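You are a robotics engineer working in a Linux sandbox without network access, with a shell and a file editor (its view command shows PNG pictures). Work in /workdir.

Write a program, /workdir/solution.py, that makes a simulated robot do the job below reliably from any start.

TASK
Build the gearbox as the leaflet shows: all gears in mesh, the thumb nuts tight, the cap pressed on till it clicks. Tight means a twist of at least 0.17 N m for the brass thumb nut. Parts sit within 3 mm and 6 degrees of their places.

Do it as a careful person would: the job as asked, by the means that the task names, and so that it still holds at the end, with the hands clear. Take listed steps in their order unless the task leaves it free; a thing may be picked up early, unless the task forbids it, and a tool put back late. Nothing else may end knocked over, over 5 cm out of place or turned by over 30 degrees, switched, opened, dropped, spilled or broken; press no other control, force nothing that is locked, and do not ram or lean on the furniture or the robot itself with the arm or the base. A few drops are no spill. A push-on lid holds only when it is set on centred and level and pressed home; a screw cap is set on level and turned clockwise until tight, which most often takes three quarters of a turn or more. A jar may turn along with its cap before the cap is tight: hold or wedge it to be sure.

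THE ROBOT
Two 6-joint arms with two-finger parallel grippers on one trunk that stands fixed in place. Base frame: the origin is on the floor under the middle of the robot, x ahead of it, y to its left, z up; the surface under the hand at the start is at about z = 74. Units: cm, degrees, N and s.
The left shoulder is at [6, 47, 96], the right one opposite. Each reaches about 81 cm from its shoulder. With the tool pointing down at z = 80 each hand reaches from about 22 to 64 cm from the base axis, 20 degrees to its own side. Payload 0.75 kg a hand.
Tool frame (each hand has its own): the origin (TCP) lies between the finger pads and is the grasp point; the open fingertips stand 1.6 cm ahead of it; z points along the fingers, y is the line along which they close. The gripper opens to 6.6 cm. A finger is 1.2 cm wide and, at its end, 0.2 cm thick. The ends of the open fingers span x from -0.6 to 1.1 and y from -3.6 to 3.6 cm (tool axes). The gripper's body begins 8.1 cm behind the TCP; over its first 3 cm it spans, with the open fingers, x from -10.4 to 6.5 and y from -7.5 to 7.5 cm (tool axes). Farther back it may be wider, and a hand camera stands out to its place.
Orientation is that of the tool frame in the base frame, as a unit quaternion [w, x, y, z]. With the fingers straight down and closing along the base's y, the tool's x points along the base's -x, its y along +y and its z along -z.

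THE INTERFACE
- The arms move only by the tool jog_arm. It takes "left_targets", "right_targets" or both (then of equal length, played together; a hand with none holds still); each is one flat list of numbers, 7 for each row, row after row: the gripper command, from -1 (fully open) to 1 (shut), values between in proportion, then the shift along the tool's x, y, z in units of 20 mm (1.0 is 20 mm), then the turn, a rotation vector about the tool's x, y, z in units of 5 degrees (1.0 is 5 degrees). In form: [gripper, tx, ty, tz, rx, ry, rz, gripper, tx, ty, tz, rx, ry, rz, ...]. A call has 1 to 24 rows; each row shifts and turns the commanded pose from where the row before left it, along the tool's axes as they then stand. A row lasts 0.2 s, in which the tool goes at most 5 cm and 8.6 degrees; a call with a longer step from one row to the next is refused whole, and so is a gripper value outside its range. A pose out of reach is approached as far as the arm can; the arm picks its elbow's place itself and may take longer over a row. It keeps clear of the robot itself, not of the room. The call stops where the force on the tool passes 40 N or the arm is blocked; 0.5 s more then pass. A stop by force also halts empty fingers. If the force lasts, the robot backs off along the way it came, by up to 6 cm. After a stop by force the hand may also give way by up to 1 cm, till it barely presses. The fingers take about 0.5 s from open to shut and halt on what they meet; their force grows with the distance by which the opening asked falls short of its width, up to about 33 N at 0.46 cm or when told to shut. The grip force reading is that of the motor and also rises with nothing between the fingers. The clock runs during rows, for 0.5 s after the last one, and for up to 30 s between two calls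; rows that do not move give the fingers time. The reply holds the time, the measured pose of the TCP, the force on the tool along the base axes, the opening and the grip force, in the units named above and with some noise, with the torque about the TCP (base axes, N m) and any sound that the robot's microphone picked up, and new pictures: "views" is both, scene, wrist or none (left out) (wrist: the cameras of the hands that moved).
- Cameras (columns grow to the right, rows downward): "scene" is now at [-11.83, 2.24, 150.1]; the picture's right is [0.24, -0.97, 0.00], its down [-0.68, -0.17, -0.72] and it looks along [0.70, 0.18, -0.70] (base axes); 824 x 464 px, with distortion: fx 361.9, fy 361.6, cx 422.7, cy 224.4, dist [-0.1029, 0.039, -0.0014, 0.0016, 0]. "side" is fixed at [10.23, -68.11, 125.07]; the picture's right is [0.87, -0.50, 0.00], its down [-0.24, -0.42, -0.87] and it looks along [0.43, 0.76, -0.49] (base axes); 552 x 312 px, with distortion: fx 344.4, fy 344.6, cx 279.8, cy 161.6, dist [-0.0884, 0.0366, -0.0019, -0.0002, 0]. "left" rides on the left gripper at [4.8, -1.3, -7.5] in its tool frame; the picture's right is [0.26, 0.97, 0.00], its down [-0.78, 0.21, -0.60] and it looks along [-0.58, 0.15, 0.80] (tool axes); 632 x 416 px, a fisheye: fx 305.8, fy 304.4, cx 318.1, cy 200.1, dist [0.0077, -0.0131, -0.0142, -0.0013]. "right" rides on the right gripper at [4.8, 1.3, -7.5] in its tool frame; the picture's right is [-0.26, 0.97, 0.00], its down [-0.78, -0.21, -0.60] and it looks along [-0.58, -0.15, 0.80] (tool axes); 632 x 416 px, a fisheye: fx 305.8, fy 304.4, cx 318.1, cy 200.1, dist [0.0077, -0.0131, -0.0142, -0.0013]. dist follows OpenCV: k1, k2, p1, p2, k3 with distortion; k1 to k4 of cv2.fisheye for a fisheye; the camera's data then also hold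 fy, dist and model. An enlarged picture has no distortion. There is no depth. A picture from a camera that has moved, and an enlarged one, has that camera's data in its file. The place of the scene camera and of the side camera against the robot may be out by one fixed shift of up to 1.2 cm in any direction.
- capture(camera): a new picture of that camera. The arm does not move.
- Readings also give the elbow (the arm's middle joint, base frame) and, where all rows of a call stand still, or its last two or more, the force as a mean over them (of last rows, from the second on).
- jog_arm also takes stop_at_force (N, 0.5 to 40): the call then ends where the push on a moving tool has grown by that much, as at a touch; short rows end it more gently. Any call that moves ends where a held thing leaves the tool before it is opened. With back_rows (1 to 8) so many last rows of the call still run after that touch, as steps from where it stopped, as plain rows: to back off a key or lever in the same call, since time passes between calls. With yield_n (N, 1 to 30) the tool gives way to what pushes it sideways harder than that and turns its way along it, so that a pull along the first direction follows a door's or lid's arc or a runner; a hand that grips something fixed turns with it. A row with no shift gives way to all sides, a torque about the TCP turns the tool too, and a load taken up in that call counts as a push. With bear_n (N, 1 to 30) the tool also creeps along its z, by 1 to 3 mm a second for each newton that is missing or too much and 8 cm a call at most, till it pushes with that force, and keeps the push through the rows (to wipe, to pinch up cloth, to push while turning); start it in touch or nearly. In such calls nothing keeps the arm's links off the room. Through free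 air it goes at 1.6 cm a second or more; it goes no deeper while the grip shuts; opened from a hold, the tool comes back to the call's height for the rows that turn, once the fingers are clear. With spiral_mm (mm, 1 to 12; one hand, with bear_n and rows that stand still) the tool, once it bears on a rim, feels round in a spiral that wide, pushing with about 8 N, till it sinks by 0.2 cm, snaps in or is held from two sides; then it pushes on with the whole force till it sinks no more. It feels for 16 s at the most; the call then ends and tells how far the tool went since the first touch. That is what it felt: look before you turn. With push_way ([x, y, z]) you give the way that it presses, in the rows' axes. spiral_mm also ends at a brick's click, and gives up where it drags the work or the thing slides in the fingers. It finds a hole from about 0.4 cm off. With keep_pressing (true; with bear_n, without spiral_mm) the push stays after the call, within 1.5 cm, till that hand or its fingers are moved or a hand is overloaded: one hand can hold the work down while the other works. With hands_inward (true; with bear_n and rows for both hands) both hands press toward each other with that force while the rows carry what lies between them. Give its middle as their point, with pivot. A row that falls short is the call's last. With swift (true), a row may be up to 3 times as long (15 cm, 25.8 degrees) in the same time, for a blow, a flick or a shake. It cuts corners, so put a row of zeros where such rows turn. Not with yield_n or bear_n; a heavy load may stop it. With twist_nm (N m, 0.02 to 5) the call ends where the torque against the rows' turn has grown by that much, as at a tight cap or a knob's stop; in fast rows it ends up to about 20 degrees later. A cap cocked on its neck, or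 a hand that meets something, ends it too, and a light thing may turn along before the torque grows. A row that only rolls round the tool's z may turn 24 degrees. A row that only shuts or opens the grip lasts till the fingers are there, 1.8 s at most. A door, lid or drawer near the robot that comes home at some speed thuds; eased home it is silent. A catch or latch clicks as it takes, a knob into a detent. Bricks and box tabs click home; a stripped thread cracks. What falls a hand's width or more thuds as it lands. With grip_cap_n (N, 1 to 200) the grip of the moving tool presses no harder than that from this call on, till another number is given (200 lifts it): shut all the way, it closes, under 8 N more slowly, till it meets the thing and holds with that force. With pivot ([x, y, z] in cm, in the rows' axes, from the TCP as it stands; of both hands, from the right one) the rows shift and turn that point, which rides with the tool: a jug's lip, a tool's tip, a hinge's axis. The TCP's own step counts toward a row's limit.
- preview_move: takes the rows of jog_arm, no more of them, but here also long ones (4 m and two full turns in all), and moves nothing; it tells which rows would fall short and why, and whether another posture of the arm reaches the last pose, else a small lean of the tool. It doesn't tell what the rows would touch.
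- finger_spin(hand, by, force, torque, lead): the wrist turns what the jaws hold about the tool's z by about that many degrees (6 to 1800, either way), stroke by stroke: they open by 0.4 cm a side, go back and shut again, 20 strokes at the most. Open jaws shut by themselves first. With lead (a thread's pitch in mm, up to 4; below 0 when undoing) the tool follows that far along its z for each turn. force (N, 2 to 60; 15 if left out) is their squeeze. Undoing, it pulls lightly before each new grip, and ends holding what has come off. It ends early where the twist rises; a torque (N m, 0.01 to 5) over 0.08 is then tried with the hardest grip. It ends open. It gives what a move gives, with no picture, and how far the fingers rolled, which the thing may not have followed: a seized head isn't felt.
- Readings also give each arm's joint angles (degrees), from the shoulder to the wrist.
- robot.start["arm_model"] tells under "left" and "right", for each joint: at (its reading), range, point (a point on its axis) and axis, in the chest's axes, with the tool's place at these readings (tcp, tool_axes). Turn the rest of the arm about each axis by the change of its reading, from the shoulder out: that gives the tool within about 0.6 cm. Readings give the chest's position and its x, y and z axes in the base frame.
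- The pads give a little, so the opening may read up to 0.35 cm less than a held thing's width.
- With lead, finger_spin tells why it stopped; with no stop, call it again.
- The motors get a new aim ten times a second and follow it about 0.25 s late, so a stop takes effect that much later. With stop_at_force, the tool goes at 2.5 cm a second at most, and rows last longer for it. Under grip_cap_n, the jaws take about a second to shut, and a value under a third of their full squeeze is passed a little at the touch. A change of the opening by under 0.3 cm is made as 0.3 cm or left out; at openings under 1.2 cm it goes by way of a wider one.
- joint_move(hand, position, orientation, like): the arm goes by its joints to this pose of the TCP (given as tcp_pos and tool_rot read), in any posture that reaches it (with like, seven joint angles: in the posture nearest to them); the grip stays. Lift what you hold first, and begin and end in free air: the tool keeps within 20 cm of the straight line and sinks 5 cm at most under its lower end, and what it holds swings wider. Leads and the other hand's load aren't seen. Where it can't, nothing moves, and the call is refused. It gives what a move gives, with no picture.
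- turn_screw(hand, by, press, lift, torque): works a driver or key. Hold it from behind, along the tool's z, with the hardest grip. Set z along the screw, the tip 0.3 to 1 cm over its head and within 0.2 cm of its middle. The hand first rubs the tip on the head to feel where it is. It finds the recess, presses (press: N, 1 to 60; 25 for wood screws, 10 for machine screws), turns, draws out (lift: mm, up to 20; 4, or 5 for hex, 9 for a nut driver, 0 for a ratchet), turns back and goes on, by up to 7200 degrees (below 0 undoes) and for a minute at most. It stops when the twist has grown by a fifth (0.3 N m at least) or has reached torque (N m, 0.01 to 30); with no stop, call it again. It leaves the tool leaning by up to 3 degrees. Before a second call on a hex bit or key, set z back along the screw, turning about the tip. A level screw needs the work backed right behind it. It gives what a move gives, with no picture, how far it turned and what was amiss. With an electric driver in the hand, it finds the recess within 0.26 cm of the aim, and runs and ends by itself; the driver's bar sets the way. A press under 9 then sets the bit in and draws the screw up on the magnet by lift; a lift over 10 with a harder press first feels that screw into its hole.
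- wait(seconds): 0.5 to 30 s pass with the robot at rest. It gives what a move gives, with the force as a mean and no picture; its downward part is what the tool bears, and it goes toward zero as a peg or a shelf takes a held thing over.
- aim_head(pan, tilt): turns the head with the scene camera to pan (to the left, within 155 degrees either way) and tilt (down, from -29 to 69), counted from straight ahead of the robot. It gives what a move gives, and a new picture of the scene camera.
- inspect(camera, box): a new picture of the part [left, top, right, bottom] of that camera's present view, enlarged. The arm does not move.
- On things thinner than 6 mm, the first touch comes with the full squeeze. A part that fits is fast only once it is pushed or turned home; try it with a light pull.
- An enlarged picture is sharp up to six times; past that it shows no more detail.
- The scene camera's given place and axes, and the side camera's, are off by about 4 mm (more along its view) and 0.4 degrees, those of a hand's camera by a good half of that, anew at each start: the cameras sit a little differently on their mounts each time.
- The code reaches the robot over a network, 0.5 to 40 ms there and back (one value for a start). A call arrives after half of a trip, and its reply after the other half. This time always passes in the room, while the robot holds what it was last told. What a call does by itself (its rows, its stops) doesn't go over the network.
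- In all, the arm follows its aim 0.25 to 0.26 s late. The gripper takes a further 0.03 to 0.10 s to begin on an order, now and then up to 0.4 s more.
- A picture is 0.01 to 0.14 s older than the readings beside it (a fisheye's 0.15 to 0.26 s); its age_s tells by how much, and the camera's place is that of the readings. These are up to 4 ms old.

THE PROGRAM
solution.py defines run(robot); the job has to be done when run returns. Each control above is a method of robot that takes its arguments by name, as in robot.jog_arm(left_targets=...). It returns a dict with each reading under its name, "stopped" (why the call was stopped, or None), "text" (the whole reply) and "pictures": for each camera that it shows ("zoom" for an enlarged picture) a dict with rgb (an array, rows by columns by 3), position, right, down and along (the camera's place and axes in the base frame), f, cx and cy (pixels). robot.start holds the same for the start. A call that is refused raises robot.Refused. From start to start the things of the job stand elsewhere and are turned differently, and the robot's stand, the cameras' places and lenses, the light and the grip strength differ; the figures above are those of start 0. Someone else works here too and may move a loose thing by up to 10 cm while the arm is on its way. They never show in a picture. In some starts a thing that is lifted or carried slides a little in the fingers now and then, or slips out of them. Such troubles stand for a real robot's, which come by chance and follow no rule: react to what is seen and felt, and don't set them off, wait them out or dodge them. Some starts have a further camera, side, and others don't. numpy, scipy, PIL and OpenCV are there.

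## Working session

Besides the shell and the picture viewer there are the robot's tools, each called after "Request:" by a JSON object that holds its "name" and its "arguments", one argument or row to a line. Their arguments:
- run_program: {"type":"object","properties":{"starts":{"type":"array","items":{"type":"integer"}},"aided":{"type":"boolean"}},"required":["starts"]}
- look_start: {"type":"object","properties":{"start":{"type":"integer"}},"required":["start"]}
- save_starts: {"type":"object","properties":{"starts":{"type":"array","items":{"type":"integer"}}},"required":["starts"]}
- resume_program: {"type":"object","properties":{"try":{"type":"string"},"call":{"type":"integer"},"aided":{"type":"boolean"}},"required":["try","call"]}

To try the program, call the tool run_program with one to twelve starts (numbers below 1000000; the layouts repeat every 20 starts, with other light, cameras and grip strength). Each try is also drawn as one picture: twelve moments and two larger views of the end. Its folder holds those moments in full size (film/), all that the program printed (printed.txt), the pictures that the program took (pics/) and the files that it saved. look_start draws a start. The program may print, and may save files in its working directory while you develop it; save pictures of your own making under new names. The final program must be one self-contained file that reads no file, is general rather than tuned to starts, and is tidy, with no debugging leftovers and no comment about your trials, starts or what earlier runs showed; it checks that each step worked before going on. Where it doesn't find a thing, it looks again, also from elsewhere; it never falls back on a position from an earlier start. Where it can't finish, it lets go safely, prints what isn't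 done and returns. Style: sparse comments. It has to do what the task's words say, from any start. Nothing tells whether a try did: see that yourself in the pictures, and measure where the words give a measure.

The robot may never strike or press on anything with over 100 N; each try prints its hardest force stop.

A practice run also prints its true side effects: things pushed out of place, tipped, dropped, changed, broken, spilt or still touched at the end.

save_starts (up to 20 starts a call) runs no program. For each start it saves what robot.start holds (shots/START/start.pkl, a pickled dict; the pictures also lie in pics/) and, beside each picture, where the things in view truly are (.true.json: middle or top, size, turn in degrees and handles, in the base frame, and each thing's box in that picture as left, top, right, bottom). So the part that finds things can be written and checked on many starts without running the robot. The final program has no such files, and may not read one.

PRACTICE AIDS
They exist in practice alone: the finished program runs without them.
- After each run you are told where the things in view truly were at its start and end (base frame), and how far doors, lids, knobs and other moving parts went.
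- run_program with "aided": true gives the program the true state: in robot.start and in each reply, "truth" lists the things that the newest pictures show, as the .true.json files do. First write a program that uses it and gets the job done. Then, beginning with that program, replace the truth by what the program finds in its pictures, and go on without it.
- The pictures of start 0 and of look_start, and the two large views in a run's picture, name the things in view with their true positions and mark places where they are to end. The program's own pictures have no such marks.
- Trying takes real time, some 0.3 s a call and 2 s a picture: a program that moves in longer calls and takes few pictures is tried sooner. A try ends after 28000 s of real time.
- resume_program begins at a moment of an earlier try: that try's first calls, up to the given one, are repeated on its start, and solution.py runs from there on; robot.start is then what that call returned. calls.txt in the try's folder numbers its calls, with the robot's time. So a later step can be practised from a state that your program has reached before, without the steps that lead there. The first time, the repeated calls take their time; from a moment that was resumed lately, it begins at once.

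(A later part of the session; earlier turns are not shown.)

```bash
cd /workdir && cat src/g_bench.py
```

```text
COUNTS = dict(ring=1, cover=1, sun=1, crank=1, planet=3, bearing=4, cap=1, nut=3)
WIDTHS = dict(bearing=2.2, ring=1.43, planet=2.2, sun=1.9, cover=1.58, nut=2.35, crank=2.6, cap=2.0)
PINCH = np.array([0.3, 0, TIP])
TABLE, PEDESTAL = 74.0, 1.2
HEAD_AIMS = ((0, 55), (14, 50), (-14, 50))
LEANS = (0, 7, 14, 20, 25, 30)
PLATFORM = np.array([(x, y, z + 4 * (abs(y) > 38)) for y in np.arange(-60, 60, 1.5)
                     for x, z in ((17.6, 79), (17.6, 81), (17.6, 83.4), (15.6, 83.4), (13, 83.4), (10, 83.4))])
Plan = namedtuple('Plan', 'cost arm hand target')


def grips(kind):
    """Where the fingertips may take a part, as poses in its frame; they close along y."""
    if kind == 'ring':
        return [pose(5.885 * heading(a) + 0.45 * Z, yaw=a + side) for a in range(5, 360, 10) for side in (90, -90)]
    if kind == 'cover':
        return [pose(2.5 * heading(a) + 1.3 * Z, yaw=a + side) for a in (0, 120, 240) for side in (0, 180)]
    if kind == 'crank':
        return [pose(0.15 * Z, yaw=side + a) for side in (0, 180) for a in (0, 15, -15)]
    height = dict(bearing=0.05, planet=1.35, sun=3.4, nut=0.25, cap=0.25)[kind]
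    return [pose(height * Z, yaw=a) for a in range(0, 360, 15)]


def hand_on(grip, lean):
    return grip @ pose(0.4 * abs(np.sin(np.radians(lean))) * Z, tool_down(0, lean)) @ pose(-PINCH)


def tool_yaw(T):
    return bearing_of(T[:3, 1]) - 90


def turns(T, period):
    return [T @ pose(yaw=a) for a in range(0, 360, period or 15)]


def effort(distance):
    """Roughly how awkward it is to work that far from a shoulder."""
    return (np.maximum(distance - 52, 0) / 8) ** 2 + np.maximum(distance - 63, 0) ** 2 / 2


def cheapest(option):
    return option[0]


def outside(outline, points):
    """How far points lie outside the convex hull of an outline, seen from above."""
    sides = ConvexHull(outline[:, :2]).equations
    return (points[:, :2] @ sides[:, :2].T + sides[:, 2]).max(1)


class Part:
    """A part and its pose: on the table while loose, on the base once fitted."""

    def __init__(self, kind, T):
        self.kind, self.T, self.shape = kind, T, SHAPES[kind]

    @property
    def place(self):
        return self.T[:3, 3]

    @property
    def points(self):
        return apply(self.T, self.shape.points[::3])


class Bench:
    """What lies where, and how the arms get about, look, take and let go."""

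    def __init__(self, robot):
        self.robot = robot
        self.arms = [Arm(robot, 'left'), Arm(robot, 'right')]
        self.arms[0].partner, self.arms[1].partner = self.arms[::-1]
        self.loose, self.fitted, self.clutter = [], [], np.zeros((0, 3))
        self.rig = self.busy = self.strip = self.load = self.pending = self.seat = self.head_error = None

    @property
    def table(self):
        return self.rig.base[2, 3]

    @property
    def assembly(self):
        return alone('base') + [(part.shape, part.T) for part in self.fitted]

    @property
    def landmarks(self):
        """The assembly, with only those edges that keep their places on the base."""
        return alone('base') + [(LANDMARKS[part.kind], part.T) for part in self.fitted]

    def of_kind(self, kind):
        return [part for part in self.fitted if part.kind == kind]

    def assembly_points(self):
        return np.vstack([apply(self.rig.base @ T, shape.points[::2]) for shape, T in self.assembly])

    def surroundings(self, skip=None):
        return np.vstack([PLATFORM, self.clutter] + [part.points for part in self.loose if part is not skip])

    def obstacles(self, skip=None):
        pending = [apply(self.rig.base, self.pending.points)] if self.pending and not skip else []
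        return np.vstack([self.assembly_points(), self.surroundings(skip)] + pending)

    def rest_pose(self, arm):
        return pose((20, np.sign(arm.chain.shoulder[1]) * 40, 105), tool_down(0))

    def use(self, arm):
        """Clears the other arm out of the way."""
        if self.busy not in (None, arm):
            self.travel(self.busy, self.rest_pose(self.busy))
        self.busy = arm

    def start(self):
        """Finds the base, learns the errors of both arms on it and surveys the table."""
        for arm in self.arms:
            arm.jump(self.rest_pose(arm))
        self.busy = None
        for aim in HEAD_AIMS:
            view = panorama(self.robot, *aim)
            found = Chart(view, TABLE).find('base', 1)
            if found:
                break
        else:
            raise Setback('the base is not to be seen')
        self.rig = Rig(self.arms, found[0])
        for arm in self.arms:
            self.calibrate(arm)
        self.use(None)
        view = panorama(self.robot, *aim)
        self.head_error = self.rig.base @ inv(self.find_base(view).T)
        self.survey(view)

    def calibrate(self, arm):
        self.use(arm)
        arm.grip, middle, seen = -0.3, self.rig.base[:3, 3] + Z, 0
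        azimuth = arm.azimuth(middle)
        for turn, lean in [(0, 25), (35, 24), (-35, 24), (0, 6)] * 2:
            poses = [pose(middle - back * heading(azimuth + 0.6 * turn) + 14 * Z, tool_down(azimuth + turn, lean))
                     for back in range(7, 30)]
            arm.move(min(poses, key=lambda T: arm.stretch(T) > 56))
            seen += self.rig.see_base(arm, arm.look(middle, 11), self.assembly) is not None
            if seen == 4:
                break
        else:
            raise Setback('the hand camera does not find the base')
        arm.open(2.4)
        support = self.rig.see_fingers(arm, arm.look(apply(arm.tool, (0.3, 0, 0.5)), 3.2))
        log('calibrated', arm.side, seen, round(support, 2), arm.error, self.rig.state[30:])  #dbg

    def find_base(self, view):
        """Fits the base, with what is on it, to a picture of the head camera."""
        base = self.rig.base
        view, sigma = view.crop(base[:3, 3], 24), [1, 1, 1 if self.head_error is None else 0.1, 0.3, 0.3, 5]
        near = view.locate(self.assembly, [base @ pose(yaw=a) for a in (-3, 0, 3)], 2.5, sigma, level=True)
        far = view.locate(self.assembly, [base @ pose(yaw=a) for a in range(-60, 61, 3)], 12, sigma, level=True, keep=6)
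        log(' find_base', near.support, far.support, difference(near.T, base), difference(far.T, base))  #dbg
        return far if far.support > near.support + 0.05 else near

    def survey(self, view=None, aim=HEAD_AIMS[0]):
        """Finds the base and all that lies loose on the table."""
        if view is None:
            self.use(None)
            view = panorama(self.robot, *aim)
        view.T = self.head_error @ view.T
        fit = self.find_base(view)
        moved = difference(fit.T, self.rig.base)
        if fit.support > 0.3 and (norm(moved[:2]) > 0.7 or abs(moved[5]) > 2):
            self.rig.state[30:] += moved[[0, 1, 2, 5]] * (1, 1, 0, 1)
            self.rig.loosen(0.5, 2)
        chart, self.loose = Chart(view, self.table), []
        taken = [(self.rig.base[:3, 3], 7.5)]
        for kind, count in COUNTS.items():
            count -= len(self.of_kind(kind))
            for T in chart.find(kind, count, PEDESTAL * (kind == 'bearing'), taken) if count else []:
                self.loose.append(Part(kind, T))
                taken.append((T[:3, 3], min(SHAPES[kind].radius, 2) + 0.5))
        known = [self.assembly_points()] + [part.points for part in self.loose]
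        if self.strip is None:
            spots = [part.place for part in self.loose if part.kind == 'bearing']
            self.strip = np.vstack([np.c_[circle(2.3, p, 8), np.full(8, self.table)] for p in spots])
            self.top = chart.raster([np.vstack(known)], 0)
        area = chart.raster([np.vstack([chart.cells[self.top] + (0, y) for y in (0, 22)])], 1)
        self.clutter = chart.clutter(known + [self.strip], area)
        self.chart = chart
        log('survey', [(p.kind, p.place[:2].round(1).tolist()) for p in self.loose])  #dbg

    def clearance(self, T, solids, points):
        near = points[np.abs(points[:, :2] - T[:2, 3]).max(1) < 20]
        P = apply(inv(T), near[near[:, 2] > min(apply(T, s.corners)[:, 2].min() for s in solids) - 0.05])
        return min(solid.distance(P).min() for solid in solids) if len(P) else 9.0

    def strain(self, arm, T, gap, points):
        """How awkward a pose of the tool is: far out, twisted or close to things."""
        stretch = arm.stretch(T)
        if stretch > 59 or abs(wrap(tool_yaw(T) - arm.azimuth(T[:3, 3]))) > 140:
            return np.inf
        swivel, bend, roll = arm.chain.wrist(T)
        if swivel > 75 or bend < 13 or roll > 150:
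            return np.inf
        room = self.clearance(T, hand_solids(round(gap, 1)), points)
        posture = max(stretch - 53, 0) ** 2 / 8 + (max(25 - bend, 0) / 8) ** 2 + (swivel / 90) ** 2 + 0.3 * (roll / 90) ** 2
        return posture + 0.3 * max(1.5 - room, 0) + 8 * max(0.45 - room, 0)

    def plan(self, part, targets):
        """The least awkward way to take a part and to bring it to one of the target poses."""
        points, width, known = self.obstacles(part), WIDTHS[part.kind], {}

        def strain(arm, T, gap):
            key = (arm.side, gap, np.rint(T * 50 + 0.123).astype(int).tobytes())
            if key not in known:
                known[key] = self.strain(arm, T, gap, points)
            return known[key]

        best = Plan(np.inf, None, None, None)
        for arm in self.arms:
            for lean in LEANS:
                for hand in [hand_on(grip, lean) for grip in grips(part.kind)]:
                    first = 0.6 * (lean / 20) ** 2 + strain(arm, part.T @ hand, width + 1.3)
                    for target in targets if first < best.cost else []:
                        cost = first + strain(arm, target @ hand, width + 0.7)
                        if cost < best.cost:
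                            best = Plan(cost, arm, hand, target)
        return best

    def travel(self, arm, goal):
        """Up, across and down to `goal`, no higher than needed."""
        start, points = arm.tool, self.obstacles(self.load)
        solids = hand_solids(round(max(arm.gap, 3.3 * (1 - arm.grip)), 1))
        if self.load:
            edges = self.load.shape.points
            solids = solids + [Solid(apply(arm.held, np.vstack([edges, edges * (1, 1, 0)])[::3]))]
        a, b = (wrap(tool_yaw(T) - arm.azimuth(T[:3, 3])) for T in (start, goal))
        swing = b - a + wrap(arm.azimuth(goal[:3, 3]) - arm.azimuth(start[:3, 3]))
        untwisted = pose(goal[:3, 3], rot(-swing * Z) @ goal[:3, :3])
        way = []
        for share in np.linspace(0, 1, 4 * int(max(norm(goal[:3, 3] - start[:3, 3]) / 3.4, abs(swing) / 7.2)) + 5):
            T = between(start, untwisted, share)
            way.append(pose(T[:3, 3], rot(share * swing * Z) @ T[:3, :3]))
        for level in min(start[2, 3], goal[2, 3]) + np.arange(0, 30, 1.0):
            raised = [pose(max(level - T[2, 3], 0) * Z) @ T for T in way]
            if all(self.clearance(pose(-1.4 * Z) @ T, solids, points) > 0.9 for T in raised[::-1]):
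                break
        log(' travel', arm.side, goal[:3, 3], 'level', round(level, 1))  #dbg
        arm.move(raised[0], *raised[::4], goal)

    def see_base(self, arm, others=()):
        self.rig.loosen(0.3, 1.5)
        view = arm.look(self.rig.base[:3, 3] + 2.5 * Z, 7.5)
        before = self.rig.base  #dbg
        support = self.rig.see_base(arm, view, self.landmarks, others)
        log(' base', support, difference(self.rig.base, before)[[0, 1, 5]])  #dbg
        snap('base', view, self.landmarks, self.rig.base, others)  #dbg
        if support is None:
            raise Setback('the base is not where it was')
        return view

    def spot(self, arm, part):
        """Measures a loose part with the hand camera."""
        shape, period = part.shape, PERIODS[part.kind]
        view = arm.look(apply(part.T, shape.middle + Z * shape.height / 2), max(shape.radius, shape.height / 2) + 1.6)
        guesses = [part.T @ pose(yaw=a) for a in (np.arange(-12, 13, 2) if period else [0])]
        if part.kind == 'bearing':
            head = self.chart.view
            guesses = [pose(head.on_level(head.project(part.place), self.table + foot)) for foot in (0, PEDESTAL)]
        fit = view.locate(alone(part.kind), guesses, 1.5, [0.5, 0.5, 0.15, 0.3, 0.3, 4 if period else 0.01], level=True, keep=4)
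        log(' spot', part.kind, round(fit.support, 2), difference(fit.T, part.T))  #dbg
        snap('spot', view, alone(part.kind), fit.T)  #dbg
        if fit.support < 0.4:
            raise Setback(f'the {part.kind} is not where it was')
        part.T = pose(fit.T[:3, 3], yaw=yaw_of(fit.T))

    def take(self, arm, goal, width, height=1.1):
        """Brings the tool down to `goal` and closes the fingers on something that wide."""
        arm.line_up(goal, PINCH, 0.09, height)
        if arm.dip(goal, PINCH, 0.2, -0.05) > 0.4:
            raise Setback('the fingers do not get down')
        arm.shut()
        log(' gap', arm.gap, (apply(arm.tool, PINCH) - apply(goal, PINCH)) * 10)  #dbg
        if not -0.5 < arm.gap - width < 0.35:
            raise Setback('the fingers missed')

    def pick(self, part, plan):
        arm, width = plan.arm, WIDTHS[part.kind]
        log('PICK', part.kind, part.place, 'cost', plan.cost, arm.side, 'lean', tilt_of(-plan.hand), 'stretch', arm.stretch(part.T @ plan.hand), arm.stretch(plan.target @ plan.hand))  #dbg
        self.use(arm)
        roomy = self.clearance(part.T @ plan.hand, hand_solids(round(width + 2.2, 1)), self.obstacles(part)) > 0.6
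        arm.grip = 1 - (width + (2.2 if roomy else 1.3)) / 3.3
        self.travel(arm, pose(4.5 * Z) @ part.T @ plan.hand)
        self.spot(arm, part)
        self.take(arm, part.T @ plan.hand, width, np.clip(part.shape.layers[0].z1 + 0.5, 1.2, 1.9))
        arm.held = inv(arm.tool) @ part.T
        arm.held[1, 3] = inv(plan.hand)[1, 3]
        self.load = part
        arm.move(pose(2.5 * Z) @ arm.tool, pace=1.5)

    def in_hand(self, arm):
        """Measures how the load sits in the fingers."""
        kind, shape = self.load.kind, self.load.shape
        view = arm.look(apply(arm.tool @ arm.held, shape.middle + Z * shape.height / 2), max(shape.radius, shape.height / 2) + 0.8)
        swings = [(0, a, 0) for a in (-8, -4, 0, 4, 8)] + [(a, 0, 0) for a in (-6, -3, 3, 6)]
        guesses = [arm.tool @ pose(PINCH, rot(swing)) @ pose(-PINCH) @ arm.held for swing in swings]
        guesses += [arm.tool @ arm.held @ pose(yaw=a) for a in (-12, -8, -4, 4, 8, 12) if PERIODS[kind]]
        sigma = [0.2, 0.2, 0.15, 3, 3, 4 if PERIODS[kind] else 0.01]
        fit = view.locate(alone(kind), guesses, 0.6, sigma, keep=5)
        if fit.support < 0.47:
            swings = self.rig.random.normal(size=(300, 3)) * (4, 14, 6)
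            guesses = [arm.tool @ pose(PINCH, rot(swing)) @ pose(-PINCH) @ arm.held for swing in swings]
            other = view.locate(alone(kind), guesses, 1.2, np.multiply(sigma, 2), keep=15)
            fit = other if other.support > fit.support + 0.04 else fit
        log(' hand', kind, round(fit.support, 2), arm.gap, difference(inv(arm.tool) @ fit.T, arm.held))  #dbg
        snap('hand', view, alone(kind), fit.T)  #dbg
        if fit.support < 0.35:
            raise Setback(f'the {kind} has slipped')
        arm.held = inv(arm.tool) @ fit.T

    def release(self, arm):
        arm.relax()
        arm.open(arm.gap + 1.0)
        self.load = None
        arm.rise(4.5)

    def put_down(self, arm, T):
        part = self.load
        self.travel(arm, pose(2 * Z) @ T @ inv(arm.held))
        with suppress(Setback):
            self.in_hand(arm)
        arm.lower(pose(-0.1 * Z) @ T @ inv(arm.held), arm.held[:3, 3], 6)
        rest = arm.tool @ arm.held
        part.T = pose(np.r_[rest[:2, 3], self.table], yaw=yaw_of(rest))
        self.release(arm)

    def free_spots(self, part, goal, keep_off=()):
        """Bare places from which a part is easily brought to `goal`, the best first, as a cost and the poses that fit."""
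        chart, shape, cells = self.chart, part.shape, self.chart.cells.reshape(-1, 2)
        room = cKDTree(np.vstack([self.obstacles(part), self.strip])[:, :2]).query(cells, distance_upper_bound=5)[0]
        room = np.min([room] + [outside(outline, cells) for outline in keep_off], 0).reshape(chart.SIZE)
        usable = cv2.erode(np.uint8(chart.bare), np.ones((5, 5), np.uint8)) & cv2.dilate(np.uint8(self.top), np.ones((25, 25), np.uint8))
        room = np.where(usable, room, 0)
        spots = chart.cells[::4, ::4][room[::4, ::4] > 1.2]
        ways = [pose(yaw=yaw_of(part.T) + a) @ pose(-shape.middle) for a in range(0, 360, 15)]
        outline = shape.points[ConvexHull(shape.points[:, :2]).vertices] - shape.middle
        area = np.vstack([outline * k for k in (0.35, 0.7, 1)]) + shape.middle
        rooms = np.array([chart.at(room, spots[:, None] + apply(T, area)[:, :2]).min(1) for T in ways])
        there = np.min([effort(np.maximum(arm.distance(spots), arm.distance(part.place))) for arm in self.arms], 0)
        onward = np.min([effort(np.maximum(arm.distance(spots), arm.distance(goal))) for arm in self.arms], 0)
        cost = there + onward + np.maximum(4.5 - rooms.max(0), 0) ** 2 / 5 + np.maximum(28 - spots[:, 0], 0) / 4
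        cost += np.linalg.norm(spots - part.place[:2], axis=1) / 40
        best, chosen = [], []
        for k in np.argsort(cost):
            if rooms[:, k].max() > 1.0 and len(best) < 5 and all(norm(spots[k] - other) > 3 for other in chosen):
                least = max(1.0, min(rooms[:, k].max() - 1, 2.5))
                best.append((cost[k], [pose(np.r_[spots[k], self.table]) @ T for T, r in zip(ways, rooms[:, k]) if r > least]))
                chosen.append(spots[k])
        return best

    def relay(self, part, goal, keep_off=()):
        """Sets a part down where it is out of the way and in easy reach."""
        options = [(cost, self.plan(part, targets)) for cost, targets in self.free_spots(part, goal, keep_off)]
        cost, plan = min([(cost + plan.cost, plan) for cost, plan in options], key=cheapest, default=(np.inf, None))
        if cost > 30:
            return False
        log('RELAY', part.kind, plan.target[:2, 3], cost)  #dbg
        self.pick(part, plan)
        self.put_down(plan.arm, plan.target)
        return True

    def park(self, arm):
        """Sets the load down on the nearest bare place."""
        part, points = self.load, self.obstacles(self.load)
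        part.T = arm.tool @ arm.held
        options = [(cost + self.strain(arm, T @ inv(arm.held), arm.gap + 1, points), T)
                   for cost, targets in self.free_spots(part, self.rig.base[:3, 3]) for T in targets]
        cost, T = min(options, key=cheapest, default=(np.inf, None))
        if cost == np.inf:
            raise Setback(f'there is no place for the {part.kind}')
        self.put_down(arm, T)

    def back_off(self, arm, carrying):
        with suppress(Setback):
            arm.relax()
        if arm is self.busy and not carrying and arm.grip > 0.9:
            with suppress(Setback):
                arm.open(arm.gap + 0.8)
        away = (arm is not self.busy) * 4 * heading(bearing_of(arm.tool[:3, 3] - self.rig.base[:3, 3]))
        for pace in (1.5, 4.5, 4.5) if arm.tool[2, 3] < self.table + 14 else ():
            with suppress(Setback):
                arm.move(pose(max(pace - 0.2, 0) * Z) @ arm.tool, pose(6 * Z + away) @ arm.tool, pace=pace)
                break

    def withdraw(self):
        """Empties both hands and takes them away from the work, wherever they are."""
        for arm in sorted(self.arms, key=lambda arm: arm is self.busy):
            carrying = arm is self.busy and self.load is not None and arm.gap > WIDTHS[self.load.kind] / 2
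            if arm is self.busy and not carrying:
                self.load = None
            if self.rig and (carrying or norm(arm.tool[:3, 3] - self.rest_pose(arm)[:3, 3]) > 4):
                self.back_off(arm, carrying)
                if carrying:
                    self.park(arm)
                with suppress(Setback):
                    self.travel(arm, self.rest_pose(arm))
            arm.jump(self.rest_pose(arm))
        self.busy = None
```

```bash
cd /workdir && sed -n 1,250p src/h_job.py
```

```text
# The seat's height on the base; over it, where a part meets its guide, counts as entered, is let go and counts as home;
# the opening and the height on the part for pressing it home.
Fitting = namedtuple('Fitting', 'seat entry entered release home press_gap press_height')
FITTINGS = dict(bearing=Fitting(1.33, 1.42, 1.1, 0.55, 0.17, 1.25, 0.7), ring=Fitting(1.2, 2.5, 0.6, 0, 0.17, 0.0, 1.19),
                planet=Fitting(1.3, 1.15, 0.8, 0, 0.23, 1.2, 2.3), sun=Fitting(1.3, 1.2, 0.8, 0, 0.23, 0.0, 7.2),
                cover=Fitting(2.5, 2.95, 1.6, 0, 0.17, 3.0, 2.2), nut=Fitting(4.7, 1.15, 0.85, 0.55, 0.15, 0, 0),
                crank=Fitting(6.7, 1.05, 0.45, 0, 0.3, 1.8, 0.95), cap=Fitting(7.7, 0.8, 0.55, 0.3, 0.05, 0.7, 1.3))
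FOOTPRINT = [np.c_[box(*limits), np.zeros(4)] for limits in ((-7.1, 7.1, -7.1, 7.1), (-10.1, -7, -2, 2))]
STEPS = ['bearing'] * 4 + ['ring'] + ['planet'] * 3 + ['sun', 'cover'] + ['nut'] * 3 + ['crank', 'cap']
TIGHT, PITCH, NUT_GAP = 0.17, 0.1, 3.05


def leading_corner(T):
    """The point of the fingertips that touches first when the tool comes down at the pose T."""
    return PINCH - 0.5 * X * np.clip(T[2, 0] / 0.09, -1, 1)


def sweep(arm, stud, stroke):
    """Points around the space that a hand over `stud` takes up while it rolls between the two angles of `stroke`."""
    motor = polar(13.5, arm.azimuth(stud) - np.linspace(stroke[0] - 22, stroke[1] + 22, 30))
    rings = [(circle(r, n=48), z) for r, z in ((5, 4), (7, 6), (10, 8), (10, 10.5), (10, 13), (9, 16), (9, 19), (9, 23))]
    return stud + np.array([np.r_[p, z] for ring, z in rings + [(motor, z) for z in (10, 13, 16, 19)] for p in ring])


class Job(Bench):
    """The steps of the leaflet."""
    phase, clicks = 30, 0

    @property
    def heard(self):
        return sum(arm.clicks for arm in self.arms)

    def swept(self, station):
        return [np.vstack([apply(self.rig.base, outline), apply(station, outline)]) for outline in FOOTPRINT]

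    def in_the_way(self, station):
        areas = self.swept(station)
        return [part for part in self.loose if min(outside(area, part.points).min() for area in areas) < 1.2]

    def choose_station(self, anew):
        """A place for the base between the arms, where every stud can be reached from straight above."""
        base, fixed, options = self.rig.base, np.vstack([self.strip, self.clutter]), []
        front = self.chart.cells[self.top][:, 0].min()
        for place in [base[:3, 3]] + [(x, y, self.table) for x in range(32, 46) for y in range(-12, 13)]:
            station = pose(place, base[:3, :3])
            studs = np.min([arm.distance(apply(station, np.c_[STUDS, np.zeros(3)])) for arm in self.arms], 0)
            cost = 0.5 * effort(studs + 7).sum() + max(studs.max() - 56, 0) ** 2 + min(3 * max(abs(place[1]) - 2, 0), 15)
            shift = norm(station[:3, 3] - base[:3, 3])
            if anew and shift < 2:
                continue
            far = [arm.distance(station[:3, 3]) for arm in self.arms]
            for part in self.loose:
                direct = min(effort(max(d, arm.distance(part.place))) for d, arm in zip(far, self.arms))
                cost += 0.4 * min(direct, 2.5 + effort(min(far)))
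            cost += 10 * max(0.8 - min(outside(area, fixed).min() for area in self.swept(station)), 0)
            cost += sum(1.2 + 0.5 * part.shape.radius for part in self.in_the_way(station)) + 3 * max(front + 6 - place[0], 0)
            options.append((cost + 0.08 * shift + 3.0 * (shift > 0), station))
        log('station', [(round(c, 1), T[:2, 3].round(1).tolist()) for c, T in sorted(options, key=cheapest)[:3]])  #dbg
        return min(options, key=cheapest)[1]

    def drag(self, station):
        """Tows the base by the post that leads the way or by the sun's shaft, or part of the way by its tab."""
        base, near, others = self.rig.base, self.obstacles(), self.surroundings()
        way = station[:3, 3] - base[:3, 3]
        handles = [(pose(np.r_[p, 2.2], yaw=a), 1.29, 1.0) for p in STUDS for a in range(0, 360, 15)]
        handles += [(pose((-9.6, 0, 1.8), yaw=a), 0.85, min(1, 4 / norm(way))) for a in (90, -90)]
        handles += [(sun.T @ grip, WIDTHS['sun'], 1.0) for sun in self.of_kind('sun') for grip in turns(pose(4.6 * Z), 0)]
        options = []
        for grip, width, share in handles:
            lever = base[:3, :3] @ grip[:3, 3]
            skew = abs(np.cross(lever, way)[2]) / norm(way) / 4 + (lever @ way < -norm(way))
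            for arm in self.arms:
                for lean in LEANS + (35, 40):
                    hand = hand_on(grip @ pose(lean / 60 * X), lean)
                    cost = skew + 0.4 * (lean / 20) ** 2 + self.strain(arm, base @ hand, width + 1.3, near)
                    if cost < 30:
                        cost += self.strain(arm, pose(share * way) @ base @ hand, width + 1.0, others)
                        options.append((cost, arm, hand, width, min(share, 7 / norm(way)) if lean > 14 else share))
        cost, arm, hand, width, share = min(options, key=cheapest)
        log('DRAG', cost, arm.side, 'lean', tilt_of(-hand), 'width', width, way)  #dbg
        self.use(arm)
        arm.grip = 1 - (width + 1.3) / 3.3
        self.travel(arm, pose(5.5 * Z) @ base @ hand)
        self.see_base(arm)
        self.take(arm, self.rig.base @ hand, width)
        held, goal = inv(arm.tool) @ self.rig.base, pose(share * way) @ arm.tool
        self.rig.loosen(0.5, 5)
        arm.move(goal, pace=1.0)
        for _ in range(2):
            arm.shift((apply(goal, PINCH) - apply(arm.tool, PINCH)) * (1, 1, 0), 2)
        self.rig.state[30:32] = (arm.tool @ held)[:2, 3]
        self.release(arm)
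        self.see_base(arm)

    def place_base(self, anew=False):
        for _ in range(12):
            station = self.choose_station(anew)
            if norm(station[:3, 3] - self.rig.base[:3, 3]) < 0.1:
                return
            blockers = self.in_the_way(station)
            for part in sorted(blockers, key=lambda part: -part.shape.height):
                if not self.relay(part, station[:3, 3], self.swept(station)):
                    raise Setback(f'there is no place for the {part.kind}')
            if blockers:
                self.survey()
            else:
                self.drag(station)
                anew = False
        raise Setback('the base does not get within reach')

    def seats(self, kind):
        """The poses on the base that the next part of this kind may take."""
        places, yaw, period = [(0, 0)], 0, PERIODS[kind]
        if kind == 'bearing':
            places = PINS
        elif kind == 'planet':
            places, yaw = PINS[1:], 15 - 3 * yaw_of(self.of_kind('ring')[0].T)
        elif kind == 'sun':
            phases = [15 - yaw_of(planet.T) for planet in self.of_kind('planet')]
            yaw, period = phases[0] + np.mean([wrap(phase - phases[0], 30) for phase in phases]), 30
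        elif kind == 'cover':
            yaw = 30
        elif kind == 'nut':
            places = STUDS
        elif kind in ('crank', 'cap'):
            sun = self.of_kind('sun')[0].T
            places, yaw, period = [apply(sun, 6.5 * Z)[:2]], yaw_of(sun) + self.phase, 60 if kind == 'crank' else 0
        vacant = [p for p in places if all(norm(part.place[:2] - p) > 1 for part in self.of_kind(kind))]
        return [T for p in vacant for T in turns(pose(np.r_[p, FITTINGS[kind].seat], yaw=yaw), period)]

    def fetch(self, kind):
        """Picks up the next part of a kind and holds it over its seat. Gives the arm and that seat."""
        targets = [self.rig.base @ seat for seat in self.seats(kind)]
        for aim in HEAD_AIMS:
            if not any(part.kind == kind for part in self.loose):
                self.survey(aim=aim)
        parts = [part for part in self.loose if part.kind == kind]
        if not parts:
            raise Setback(f'no {kind} is to be seen')
        part = min(parts, key=lambda part: norm(part.place - self.rig.base[:3, 3]))
        goal = min(targets, key=lambda T: norm(T[:3, 3] - part.place))[:3, 3]
        for bound in (3.5, 7, 12, np.inf):
            plan = self.plan(part, targets)
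            log('plan', kind, plan.cost)  #dbg
            if plan.cost < bound + 2 * (kind == 'ring') or bound == np.inf or not self.relay(part, goal):
                break
        if plan.cost > 15:
            raise Setback(f'the {kind} is out of reach')
        seat = inv(self.rig.base) @ plan.target
        self.pick(part, plan)
        clear = max(FITTINGS[kind].entry + 2.4, self.height() - seat[2, 3] + 1.5 if kind in ('ring', 'cover', 'crank') else 0)
        self.travel(plan.arm, pose(clear * Z) @ plan.target @ inv(plan.arm.held))
        return plan.arm, seat

    def height(self):
        return max(T[2, 3] + shape.height for shape, T in self.assembly)

    def measure(self, view, part, extra=(), lifts=()):
        """Fits a part that is on the base, perhaps lifted or cocked, to the picture. Gives the share of its edges found."""
        base, period = self.rig.base, PERIODS[part.kind]
        others = [(shape, base @ T) for shape, T in self.assembly if T is not part.T] + list(extra)

        def best(guesses, *sigma):
            fits = [view.refine(alone(part.kind), T, sigma + (5 if period else 0.01,), others) for T in guesses]
            return max(fits, key=lambda fit: fit.support)

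        raised = [base @ pose(lift * Z) @ part.T for lift in lifts or [0]]
        sways = [0.24 * heading(a) for a in range(0, 360, 60) if part.kind in ('crank', 'cap')]
        turned = [pose(yaw=a) for a in (np.linspace(-1, 1, 5) * min(period / 3, 8) if period else [0])]
        guesses = [T @ turn for T in raised for turn in turned] + [T @ pose(sway) for T in raised for sway in sways]
        play = 0.1 if sways else 0.05
        fit = best(guesses, play, play, 0.5 if lifts else 0.03, 30 * play, 30 * play)
        if lifts and fit.support < 0.5:
            cocked = [pose(R=rot(tilt * heading(a))) for tilt in (3.5, 8, 16) for a in range(0, 360, 60)]
            other = best([T @ tilt for T in raised for tilt in cocked], 0.08, 0.08, 0.5, 4, 4)
            fit = other if other.support > fit.support + 0.04 else fit
        log(' measure', part.kind, fit.support, offset(inv(base @ part.T) @ fit.T))  #dbg
        snap('m' + part.kind, view, alone(part.kind), fit.T, others)  #dbg
        if fit.support > 0.3:
            part.T = inv(base) @ fit.T
        return fit.support

    def see_shaft(self):
        """Measures where the top of the sun's shaft is and, while it is bare, how its hexagon is turned."""
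        sun, = self.of_kind('sun')
        self.revisit(Part('cap', pose(apply(sun.T, 6.4 * Z))))
        self.see_base(self.busy)
        T, shaft = self.rig.base @ sun.T, [(SHAFT, pose(-5.4 * Z))]
        cranks = [(crank.shape, self.rig.base @ crank.T) for crank in self.of_kind('crank')]
        view = self.busy.look(apply(T, 6.3 * Z), 2.0)
        guesses = [T @ pose(5.4 * Z, yaw=a) for a in ([0] if cranks else range(0, 60, 5))]
        fit = view.locate(shaft, guesses, 0.7, [0.1, 0.1, 0.03, 1, 1, 5], cranks, level=True, keep=6)
        log(' shaft', fit.support, offset(inv(guesses[0]) @ fit.T))  #dbg
        snap('shaft', view, shaft, fit.T, cranks)  #dbg
        if fit.support > 0.3:
            top = inv(self.rig.base) @ fit.T
            sun.T = pose(np.r_[apply(top, Z)[:2], FITTINGS['sun'].seat], yaw=yaw_of(top))

    def aim(self, arm, seat):
        """Looks at the load and the base. Gives the load's seat and the tool's pose for it."""
        kind = self.load.kind
        self.in_hand(arm)
        load = [(self.load.shape, arm.tool @ arm.held)]
        view = self.see_base(arm, load)
        for mate in self.of_kind(dict(planet='ring', sun='planet').get(kind)):
            self.measure(view, mate, load)
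        seat = min(self.seats(kind), key=lambda T: norm(difference(T, seat) * np.repeat([20, 1], 3)))
        goal = self.rig.base @ seat @ inv(arm.held)
        if tilt_of(inv(arm.tool) @ goal) > 12 and self.strain(arm, goal, arm.gap + 0.7, self.obstacles()) > 12:
            raise Setback(f'the {kind} has turned in the fingers')
        return seat, goal

    def insert(self, arm, seat):
        """Lowers the load onto its seat, drawing back and aiming anew where it does not enter."""
        kind = self.load.kind
        fitting = FITTINGS[kind]
        for tried in range(5):
            above = arm.tool
            seat, goal = self.aim(arm, seat)
            foot, entry = arm.held[:3, 3], fitting.entry * Z
            if kind == 'cover' and tried % 2 == 0:
                entry = entry + self.rig.base[:3, :2] @ self.of_kind('sun')[0].place[:2] * 0.7
            arm.line_up(pose(entry) @ goal, foot, 0.05)
            arm.dip(pose(entry) @ goal, foot, 0.08, 0.25)
            arm.lower(pose(fitting.release * Z) @ goal, foot, 9 if fitting.release else 6, 0.3 if fitting.release else 0.6)
            if arm.over(goal, foot) < fitting.entered:
                return seat
            log(' NOT IN')  #dbg
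            self.phase += 20 * (kind == 'crank')
            arm.relax()
            arm.rise(above[2, 3] - arm.tool[2, 3])
        raise Setback(f'the {kind} does not go in')

    def press(self, arm, part, seat, beyond):
        """Presses a part home with the fingertips."""
        fitting, turned = FITTINGS[part.kind], pose(R=arm.tool[:3, :3])
        corner = leading_corner(turned)
        goal = pose(apply(self.rig.base @ seat, fitting.press_height * Z)) @ turned @ pose(-corner)
        lift = part.place[2] - seat[2, 3]
        arm.open(fitting.press_gap)
        self.travel(arm, pose(max(lift + 2.5, 4.5 * (part.kind == 'cover')) * Z) @ goal)
        arm.line_up(pose(lift * Z) @ goal, corner, 0.07)
        arm.dip(pose(lift * Z) @ goal, corner, 0.1, 0.05)
        with suppress(Setback):
            if arm.lower(pose(-beyond * Z) @ goal, corner, 27, 0.15, 0.28) < 0.15:
                arm.push(goal, corner, 18)
        log(' pressed', (apply(arm.tool, corner) - apply(goal, corner)) * 10)  #dbg
        arm.relax()
```

```bash
cd /workdir && sed -n 251,447p src/h_job.py; cat dbg.py body.py lg.sh mk0.sh dev.py
```

```text
        arm.rise(4.5)

    def check(self, arm, part, seat):
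        """How far a part that has been let go stands above its seat."""
        view = self.see_base(arm, [(part.shape, self.rig.base @ part.T)])
        part.T = seat.copy()
        support = self.measure(view, part, lifts=list(np.arange(0, FITTINGS[part.kind].entry, 0.25)))
        truth(part.kind); log(' place', part.kind, part.place, tilt_of(part.T))  #dbg
        if support < 0.3:
            raise Setback(f'the {part.kind} is not on its seat')
        return part.place[2] - seat[2, 3]

    def way_in(self, helper, arm, stud):
        """How the free hand gets onto the ring: the cost, a pose outside, the pose there and the stroke left to the other."""
        options = []
        for spot in apply(self.rig.base, np.c_[repeated(polar(5.95, np.array([60, 80, 100, 120])), 3), np.full(12, 2.4)]):
            for way in helper.azimuth(spot) + np.arange(-75, 76, 15) if norm(spot - stud) > 6.5 else []:
                for lean, roll in product((30, 38, 46, 54), range(-150, 151, 30)):
                    touch = pose(spot, tool_down(way, lean)) @ pose(yaw=roll)
                    touch = touch @ pose(-leading_corner(touch))
                    low = min(apply(touch, solid.corners)[:, 2].min() for solid in PALM) - self.table
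                    back = pose(7 * Z + 5 * (spot - stud) / norm(spot - stud)) @ touch
                    options.append((max(3 - low, 0) ** 2 + lean / 40, back, touch))
        best = (np.inf, None, None, None)
        for length in (167, 143, 119, 95):
            stroke = (-160, length - 160) if arm.side == 'left' else (160 - length, 160)
            points = np.vstack([self.obstacles(), sweep(arm, stud, stroke)])
            for cost, back, touch in options:
                cost += (167 - length) / 70
                for T in (pose(0.5 * Z) @ touch, pose(2 * Z) @ touch, back):
                    cost += self.strain(helper, T, 0, points) if cost < best[0] else 0
                if cost < best[0]:
                    best = cost, back, touch, stroke
        return best

    def steady(self, helper, back, touch):
        """Holds the base down with the free hand."""
        helper.grip, corner = 1.0, leading_corner(touch)
        self.travel(helper, back)
        helper.line_up(touch, corner, 0.12, 0.7)
        helper.dip(touch, corner, 0.15, 0)
        if helper.lower(pose(-0.6 * Z) @ touch, corner, 9, 0.3) < 0.1:
            raise Setback('the free hand missed the ring')

    def run_down(self, arm, stroke, due, level, twist):
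        """Turns the nut stroke by stroke, gently toward the end, until it resists. Gives the turn that is still due."""
        while due > -720:
            arm.regrip(stroke[0], NUT_GAP)
            sunk = level - arm.tool[2, 3]
            if abs(arm.gap - WIDTHS['nut']) > 0.35 or sunk > 0.55:
                raise Setback('the fingers lost the nut')
            try:
                arm.jog(arm.roll_rows(stroke[1], 23.9 if due > 520 else 8), twist_nm=twist)
            except Setback as stop:
                if 'torque' not in str(stop):
                    raise
                return due - (arm.q[5] * arm.chain.hand_of_roll - stroke[0])
            due -= np.ptp(stroke)
            log(' stroke', due, arm.gap, arm.reply[arm.side + '_wrist_torque'][2], arm.tool[:3, 3], arm.reply[arm.partner.side + '_contact_force'])  #dbg
            if abs(sunk) > 0.15:
                arm.shift(np.clip(sunk, -0.25, 0.25) * Z)
        return due

    def wring(self, arm):
        """Turns the nut on in small steps until it is well tight. Gives the twist that it bore."""
        idle, torques = np.mean([arm.creep(2) for _ in range(4)]), [0]
        arm.shut()
        for _ in range(15):
            torques.append(arm.creep(3) - idle)
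            twist = np.mean(sorted(torques)[-2:])
            if twist > TIGHT + 0.08 or twist > max(TIGHT + 0.04, torques[-1] + 0.08):
                break
        log(' twist', idle, np.array(torques), arm.gap, arm.reply[arm.side + '_finger_force'], arm.tool[:3, 3], arm.reply[arm.partner.side + '_contact_force'])  #dbg
        arm.open(NUT_GAP)
        return twist

    def access(self, nut, seat):
        """The cost, the hand that turns, the one that holds, the latter's two poses and the stroke."""
        stud, points, options = (self.rig.base @ seat)[:3, 3], self.obstacles(nut), []
        for arm, helper in (self.arms, self.arms[::-1]):
            cost = self.strain(arm, pose(stud + (0.7 + TIP) * Z, tool_down(arm.azimuth(stud))), NUT_GAP, points)
            if cost < 10:
                more, *way = self.way_in(helper, arm, stud)
                options.append((cost + more, arm, helper, *way))
        return min(options, key=cheapest, default=[np.inf] * 6)

    def tighten(self, nut, seat):
        """Screws a nut home with one hand while the other holds the base."""
        cost, arm, helper, back, touch, stroke = self.access(nut, seat)
        if cost > 22:
            self.place_base(anew=True)
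            raise Setback('the hands could not get at the nut')
        log('STEADY', cost, arm.side, stroke, apply(touch, PINCH), tilt_of(-touch), helper.chain.wrist(touch))  #dbg
        planned, lift = self.rig.base, max(nut.place[2] - seat[2, 3], 0)
        stud = (planned @ seat)[:3, 3]
        around = pose(stud + (max(lift + 0.2, 0.7) + TIP) * Z, tool_down(arm.azimuth(stud))) @ pose(-0.1 * X)
        self.use(arm)
        arm.grip = 1 - (NUT_GAP + 0.5) / 3.3
        self.travel(arm, pose(4.5 * Z) @ around)
        self.see_base(arm)
        moved = self.rig.base @ inv(planned)
        self.take(arm, moved @ around, WIDTHS['nut'], 1.6)
        arm.relax()
        arm.regrip(np.mean(stroke), NUT_GAP)
        self.steady(helper, moved @ back, moved @ touch)
        pressing, due = helper.command, lift / PITCH * 360
        for tried in range(6):
            if tried or lift > 0.05:
                due = self.run_down(arm, stroke, due, (moved @ around)[2, 3], 0.09 + 0.015 * tried) - 45
            arm.open(NUT_GAP)
            helper.send([pressing])
            arm.jog(arm.roll_rows(np.mean(stroke) - 30))
            twist = self.wring(arm)
            if twist > TIGHT + 0.04 or due < -720:
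                break
        helper.relax()
        helper.move(pose(1.5 * Z) @ helper.tool, moved @ back)
        self.travel(helper, self.rest_pose(helper))
        arm.rise(4.5)
        arm.jog(arm.roll_rows(0))
        if self.check(arm, nut, seat) > FITTINGS['nut'].home or twist < TIGHT + 0.04:
            raise Setback('the nut is not tight')
        print(f'nut tightened to {twist:.2f} N m')

    def revisit(self, part):
        """Brings a hand over a part that has been put on the base."""
        there = self.rig.base @ part.T
        plan = self.plan(Part(part.kind, there), [there])
        if plan.arm is None:
            raise Setback(f'the {part.kind} is out of reach')
        self.use(plan.arm)
        plan.arm.grip = 1 - (WIDTHS[part.kind] + 1.3) / 3.3
        self.travel(plan.arm, pose(4.5 * Z) @ there @ plan.hand)

    def fit(self, kind):
        """Puts the next part of a kind on the base, unless one is there already, and brings it home."""
        if sum(part.kind == kind for part in self.loose + self.fitted) == COUNTS[kind]:
            self.pending = None
        if self.pending is None:
            if kind in ('cover', 'crank', 'cap'):
                self.see_shaft()
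            arm, seat = self.fetch(kind)
            self.clicks = self.heard
            self.seat, self.pending = self.insert(arm, seat), self.load
            self.pending.T = inv(self.rig.base) @ arm.tool @ arm.held
            self.loose.remove(self.pending)
            self.release(arm)
        else:
            self.revisit(self.pending)
        arm, part, seat, home = self.busy, self.pending, self.seat, FITTINGS[kind].home
        lift = self.check(arm, part, seat)
        if kind == 'nut':
            self.tighten(part, seat)
        else:
            for beyond in (-0.05, 0, 0.1, 0.2, 0.3):
                if self.heard > self.clicks if kind == 'cap' else lift < home:
                    break
                self.press(arm, part, seat, beyond)
                lift = self.check(arm, part, seat)
            if lift > home + 0.08 and not (kind == 'cap' and self.heard > self.clicks):
                raise Setback(f'the {kind} does not go home')
        self.fitted.append(part)
        self.pending = None

    def attempt(self, step, *arguments):
        """Does a step, and after a setback clears the hands, looks anew and tries again."""
        for tried in range(8):
            try:
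                if tried:
                    self.withdraw()
                    if self.head_error is not None:
                        self.survey()
                return step(*arguments)
            except (Setback, self.robot.Refused) as setback:
                print('setback:', setback)
                log('SETBACK', setback)  #dbg
        raise Setback('it failed again and again')

    def build(self):
        self.attempt(self.start)
        self.attempt(self.place_base)
        checkpoint(self, 'base')  #dbg
        for kind in STEPS[len(self.fitted):]:
            self.attempt(self.fit, kind)
            checkpoint(self, kind)  #dbg


def run(robot):
    job = Job(robot)
    try:
        job.build()
        print('the gearbox is built')
    except Setback as setback:
        print(f'not done ({setback}):', ', '.join(STEPS[len(job.fitted):]))
    finally:
        with suppress(Setback, robot.Refused):
            job.withdraw()

import pickle, os, time
np.set_printoptions(suppress=True,linewidth=200,precision=2)
DBG=dict(n=0,calls=0,t=0,truth=None)
def log(*a):
    with open('log.txt','a') as f: print('%d %.0f'%(DBG['calls'],DBG['t']),*[round(float(x),2) if isinstance(x,(float,np.floating)) else x for x in a],file=f)
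def snap(name,v,parts,T,others=()):
    DBG['n']+=1; im=v.rgb[:,:,::-1].copy()
    P,D=v.visible(parts,T,others)
    if len(P):
        uv,n=v.normals(P,D,T); m,st=v.nearest_edges(uv,n,2)
        for (u,w),a,b in zip(uv,m,st): cv2.circle(im,(int(u*16),int(w*16)),16,(0,255,0) if abs(a)<1 and b>.4 else (255,0,255),-1,cv2.LINE_AA,4)
    os.makedirs('s',exist_ok=True); f='s/%04d_%s'%(DBG['calls'],name); cv2.imwrite(f+'.jpg',im)
    pickle.dump((dict(rgb=cv2.imencode('.png',v.rgb)[1],f=v.f,centre=v.centre,T=v.T,masked=np.packbits(v.masked>0)),T),open(f+'.pk','wb'))
class Spy:
    def __init__(s,r): s.r=r; s.start=r.start; s.Refused=r.Refused
    def __getattr__(s,k):
        if k.startswith('__') or k=='r': raise AttributeError(k)
        def call(**kw):
            out=getattr(s.r,k)(**kw); DBG['calls']+=1; DBG['t']=out.get('t',DBG['t'])
            if out.get('truth'): DBG['truth']=out['truth']
            if out.get('stopped'): log('  STOPPED',k,out['stopped'])
            if 'out of reach' in out.get('text',''): log('  SHORT',[l for l in out['text'].split('\n') if 'out of reach' in l])
            if k in('finger_spin',): log('  TEXT',[l for l in out['text'].split('\n') if not l.startswith(('left_','right_','chest','head','t:','stops so'))])
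            else:
                odd=[l for l in out.get('text','').split('\n') if not l.startswith(('left','right','chest','head','t:','stopped','stops so')) and l.strip()]
                if odd and k not in('inspect','aim_head','preview_move'): log('  TEXT',odd)
            return out
        return call
def truth(*names):
    for t in DBG['truth'] or []:
        if any(n in t['name'].split() for n in names) and (33<t['centre'][0]<48 and abs(t['centre'][1])<20 or 'base' in names): log('  TRUE',t['name'],t['centre'],t['yaw'],'tilt',t['tilt'],t['foot_top_z'])
def checkpoint(job,name):
    r=job.robot; job.robot=None; ch=job.__dict__.pop('chart',None)
    for a in job.arms: a.robot=None
    def plain(o): return (type(o).__name__,o.__dict__)
    state=dict(job={k:v for k,v in job.__dict__.items() if k not in('arms','rig','busy','loose','fitted','load','pending')},
        arms=[{k:v for k,v in a.__dict__.items() if k not in('chain','partner')} for a in job.arms],chains=[a.chain.__dict__ for a in job.arms],
        rig=(job.rig.state,job.rig.covariance),busy=job.busy and job.arms.index(job.busy),
        loose=[(p.kind,p.T) for p in job.loose],fitted=[(p.kind,p.T) for p in job.fitted],calls=DBG['calls'],
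        chart=ch and (ch.view.rgb,ch.view.f,ch.view.centre,ch.view.T,ch.table))
    pickle.dump(state,open('cp_%04d_%s.pkl'%(DBG['calls'],name),'wb')); job.robot=r; job.chart=ch
    for a in job.arms: a.robot=r
def restore(cls,robot,f):
    st=pickle.load(open(f,'rb')); job=cls.__new__(cls); job.__dict__.update(st['job']); job.robot=robot; job.arms=[]; job.load=job.pending=None
    for d,c in zip(st['arms'],st['chains']):
        a=Arm.__new__(Arm); a.__dict__.update(d); a.robot=robot; a.chain=Chain.__new__(Chain); a.chain.__dict__.update(c); job.arms.append(a); a.clicks=0; a.chain.hand_of_roll=-1.0
    job.arms[0].partner,job.arms[1].partner=job.arms[::-1]; job.seat=None
    job.rig=Rig(job.arms,np.eye(4)); job.rig.state,job.rig.covariance=st['rig']; job.busy=None if st['busy'] is None else job.arms[st['busy']]
    job.loose=[Part(*p) for p in st['loose']]; job.fitted=[Part(*p) for p in st['fitted']]; DBG['calls']=st['calls']
    if st['chart']: job.chart=Chart(View(*st['chart'][:4]),st['chart'][4])
    return job
_run=run
def final(robot):
    robot.aim_head(pan=0,tilt=55)
    for t in DBG['truth'] or []: log('  END',t['name'],t['centre'],t['yaw'],'tilt',t['tilt'],t['foot_top_z'])
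def run(robot):
    robot=Spy(robot)
    if robot.start['t']<1:
        try: _run(robot)
        except Exception:
            import traceback; log('CRASH',traceback.format_exc()); raise
        return final(robot)
#!/bin/sh
# lg.sh run_start [from] [to]
awk -v a=${2:-0} -v b=${3:-99999} '$1>=a && $1<=b' runs/$1*/log.txt | grep -v -E "^[0-9]+ [0-9]+  +(line|${4:-zzz})" | cut -c1-${W:-200}
cat src/*.py dbg.py body.py > solution.py
import pickle, json, glob, sys, os, time
for f in [f[9:] for f in sorted(glob.glob('/workdir/src/*.py'))]: exec(open('/workdir/'+f).read())
np.set_printoptions(suppress=True,linewidth=200,precision=2)
def loadpic(f):
    if f.endswith('.pkl'): p=pickle.load(open(f,'rb'))[0]
    else:
        p=json.load(open(f[:-4]+'.json')); p['rgb']=cv2.imread(f)[:,:,::-1].copy()
    return View(p['rgb'],p['f'],(p['cx'],p['cy']),camera_pose(p))
def darkmask(v):
    m=np.uint8(cv2.GaussianBlur(v.rgb,(0,0),2).max(2)<48)
    m=cv2.morphologyEx(m,cv2.MORPH_OPEN,np.ones((9,9),np.uint8))
    n,l,st,_=cv2.connectedComponentsWithStats(m)
    for i in range(1,n):
        if st[i,4]>8000: v.masked|=np.uint8(l==i)
    v.masked=cv2.dilate(v.masked,np.ones((15,15),np.uint8))
def draw(v,parts,T,others=(),im=None,s=1,col=None):
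    if im is None: im=cv2.resize(v.rgb[:,:,::-1],None,fx=s,fy=s,interpolation=cv2.INTER_CUBIC).copy()
    P,D=v.visible(parts,T,others)
    if len(P)==0: return im
    uv,n=v.normals(P,D,T); m,st=v.nearest_edges(uv,n,2)
    for (u,w),a,b in zip(uv,m,st):
        cv2.circle(im,(int(((u+.5)*s-.5)*16),int(((w+.5)*s-.5)*16)),16,col or ((0,255,0) if abs(a)<1 and b>.4 else (255,0,255)),-1,cv2.LINE_AA,4)
    return im
def tile(ims,cols,out,maxw=1900):
    h=max(i.shape[0] for i in ims); w=max(i.shape[1] for i in ims); rows=(len(ims)+cols-1)//cols
    M=np.zeros((rows*h,cols*w,3),np.uint8)
    for k,i in enumerate(ims):
        r,c=divmod(k,cols); M[r*h:r*h+i.shape[0],c*w:c*w+i.shape[1]]=i
    if M.shape[1]>maxw: M=cv2.resize(M,None,fx=maxw/M.shape[1],fy=maxw/M.shape[1],interpolation=cv2.INTER_AREA)
    cv2.imwrite(out,M)
KIND={'gearbox base':'base','skate bearing':'bearing','ring gear':'ring','planet gear':'planet','sun gear':'sun','three-armed cover':'cover','hand crank':'crank','brass thumb nut':'nut','shaft cap':'cap'}
def true_pose(t):
    k=KIND[t['name']]; p=np.r_[t['centre'][:2],t['foot_top_z'][0]]
    if k=='base': p=p+1.4*heading(t['yaw'])
    if k=='crank': p=p-2.25*heading(t['yaw'])
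    if k=='cover': return k,pose(p-1.3*heading(t['yaw']-90),yaw=t['yaw']-90)
    return k,pose(p,yaw=t['yaw'])
I4=np.eye(4)
def loadpk(f):
    d,T=pickle.load(open(f,'rb')); v=View(cv2.imdecode(d['rgb'],1),d['f'],d['centre'],d['T'])
    v.masked=np.unpackbits(d['masked'])[:v.masked.size].reshape(v.masked.shape); return v,T
def assembly_at(run,call):
    cps=[f for f in sorted(glob.glob(run+'/cp_*.pkl')) if int(os.path.basename(f)[3:7])<call]
    if not cps: return alone('base'),[]
    st=pickle.load(open(cps[-1],'rb')); return alone('base')+[(SHAPES[k],T) for k,T in st['fitted']],[k for k,T in st['fitted']]
```

```bash
cd /workdir && for s in 133 135 136 137 138; do echo "== $s"; grep -n -E "SETBACK|STOPPED|NOT IN" runs/039_start$s/log.txt | head -14 | cut -c1-150; done
```

```text
== 133
452:560 560   STOPPED jog_arm stopped in row 6 (left hand): the held thing left the tool; the commanded pose is now the measured one
453:560 560 SETBACK stopped in row 6 (left hand): the held thing left the tool; the commanded pose is now the measured one
495:616 618   STOPPED jog_arm stopped in row 2 (left hand): the force on the tool passed its limit at 40 N (the readings are from after the stop); the
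502:620 621 SETBACK the planet is not on its seat
535:659 667 SETBACK the planet is not on its seat
545:674 689 SETBACK the planet is not on its seat
555:689 712 SETBACK the planet is not on its seat
565:704 734 SETBACK the planet is not on its seat
575:719 757 SETBACK the planet is not on its seat
585:734 779 SETBACK the planet is not on its seat
== 135
148:227 254 SETBACK the bearing is not on its seat
157:242 275 SETBACK the bearing is not on its seat
166:257 296 SETBACK the bearing is not on its seat
175:272 318 SETBACK the bearing is not on its seat
184:287 339 SETBACK the bearing is not on its seat
193:302 359 SETBACK the bearing is not on its seat
202:317 380 SETBACK the bearing is not on its seat
211:332 400 SETBACK the bearing is not on its seat
== 136
448:559 569 SETBACK the planet is not on its seat
457:574 592 SETBACK the planet is not on its seat
466:589 614 SETBACK the planet is not on its seat
475:604 637 SETBACK the planet is not on its seat
484:619 660 SETBACK the planet is not on its seat
493:634 682 SETBACK the planet is not on its seat
502:649 706 SETBACK the planet is not on its seat
511:664 728 SETBACK the planet is not on its seat
== 137
13:51 67 SETBACK the crank is not where it was
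311:416 448  NOT IN
322:431 462  NOT IN
341:453 480  NOT IN
357:473 497  NOT IN
373:494 515  NOT IN
374:496 517 SETBACK the ring does not go in
375:499 520 SETBACK there is no place for the ring
376:502 523 SETBACK there is no place for the ring
377:504 525 SETBACK there is no place for the ring
378:506 527 SETBACK there is no place for the ring
379:508 529 SETBACK there is no place for the ring
380:510 531 SETBACK there is no place for the ring
381:512 533 SETBACK there is no place for the ring
== 138
400:515 533 SETBACK the planet is not on its seat
409:530 554 SETBACK the planet is not on its seat
418:545 576 SETBACK the planet is not on its seat
427:560 597 SETBACK the planet is not on its seat
436:575 618 SETBACK the planet is not on its seat
445:590 640 SETBACK the planet is not on its seat
454:605 661 SETBACK the planet is not on its seat
463:620 683 SETBACK the planet is not on its seat
```

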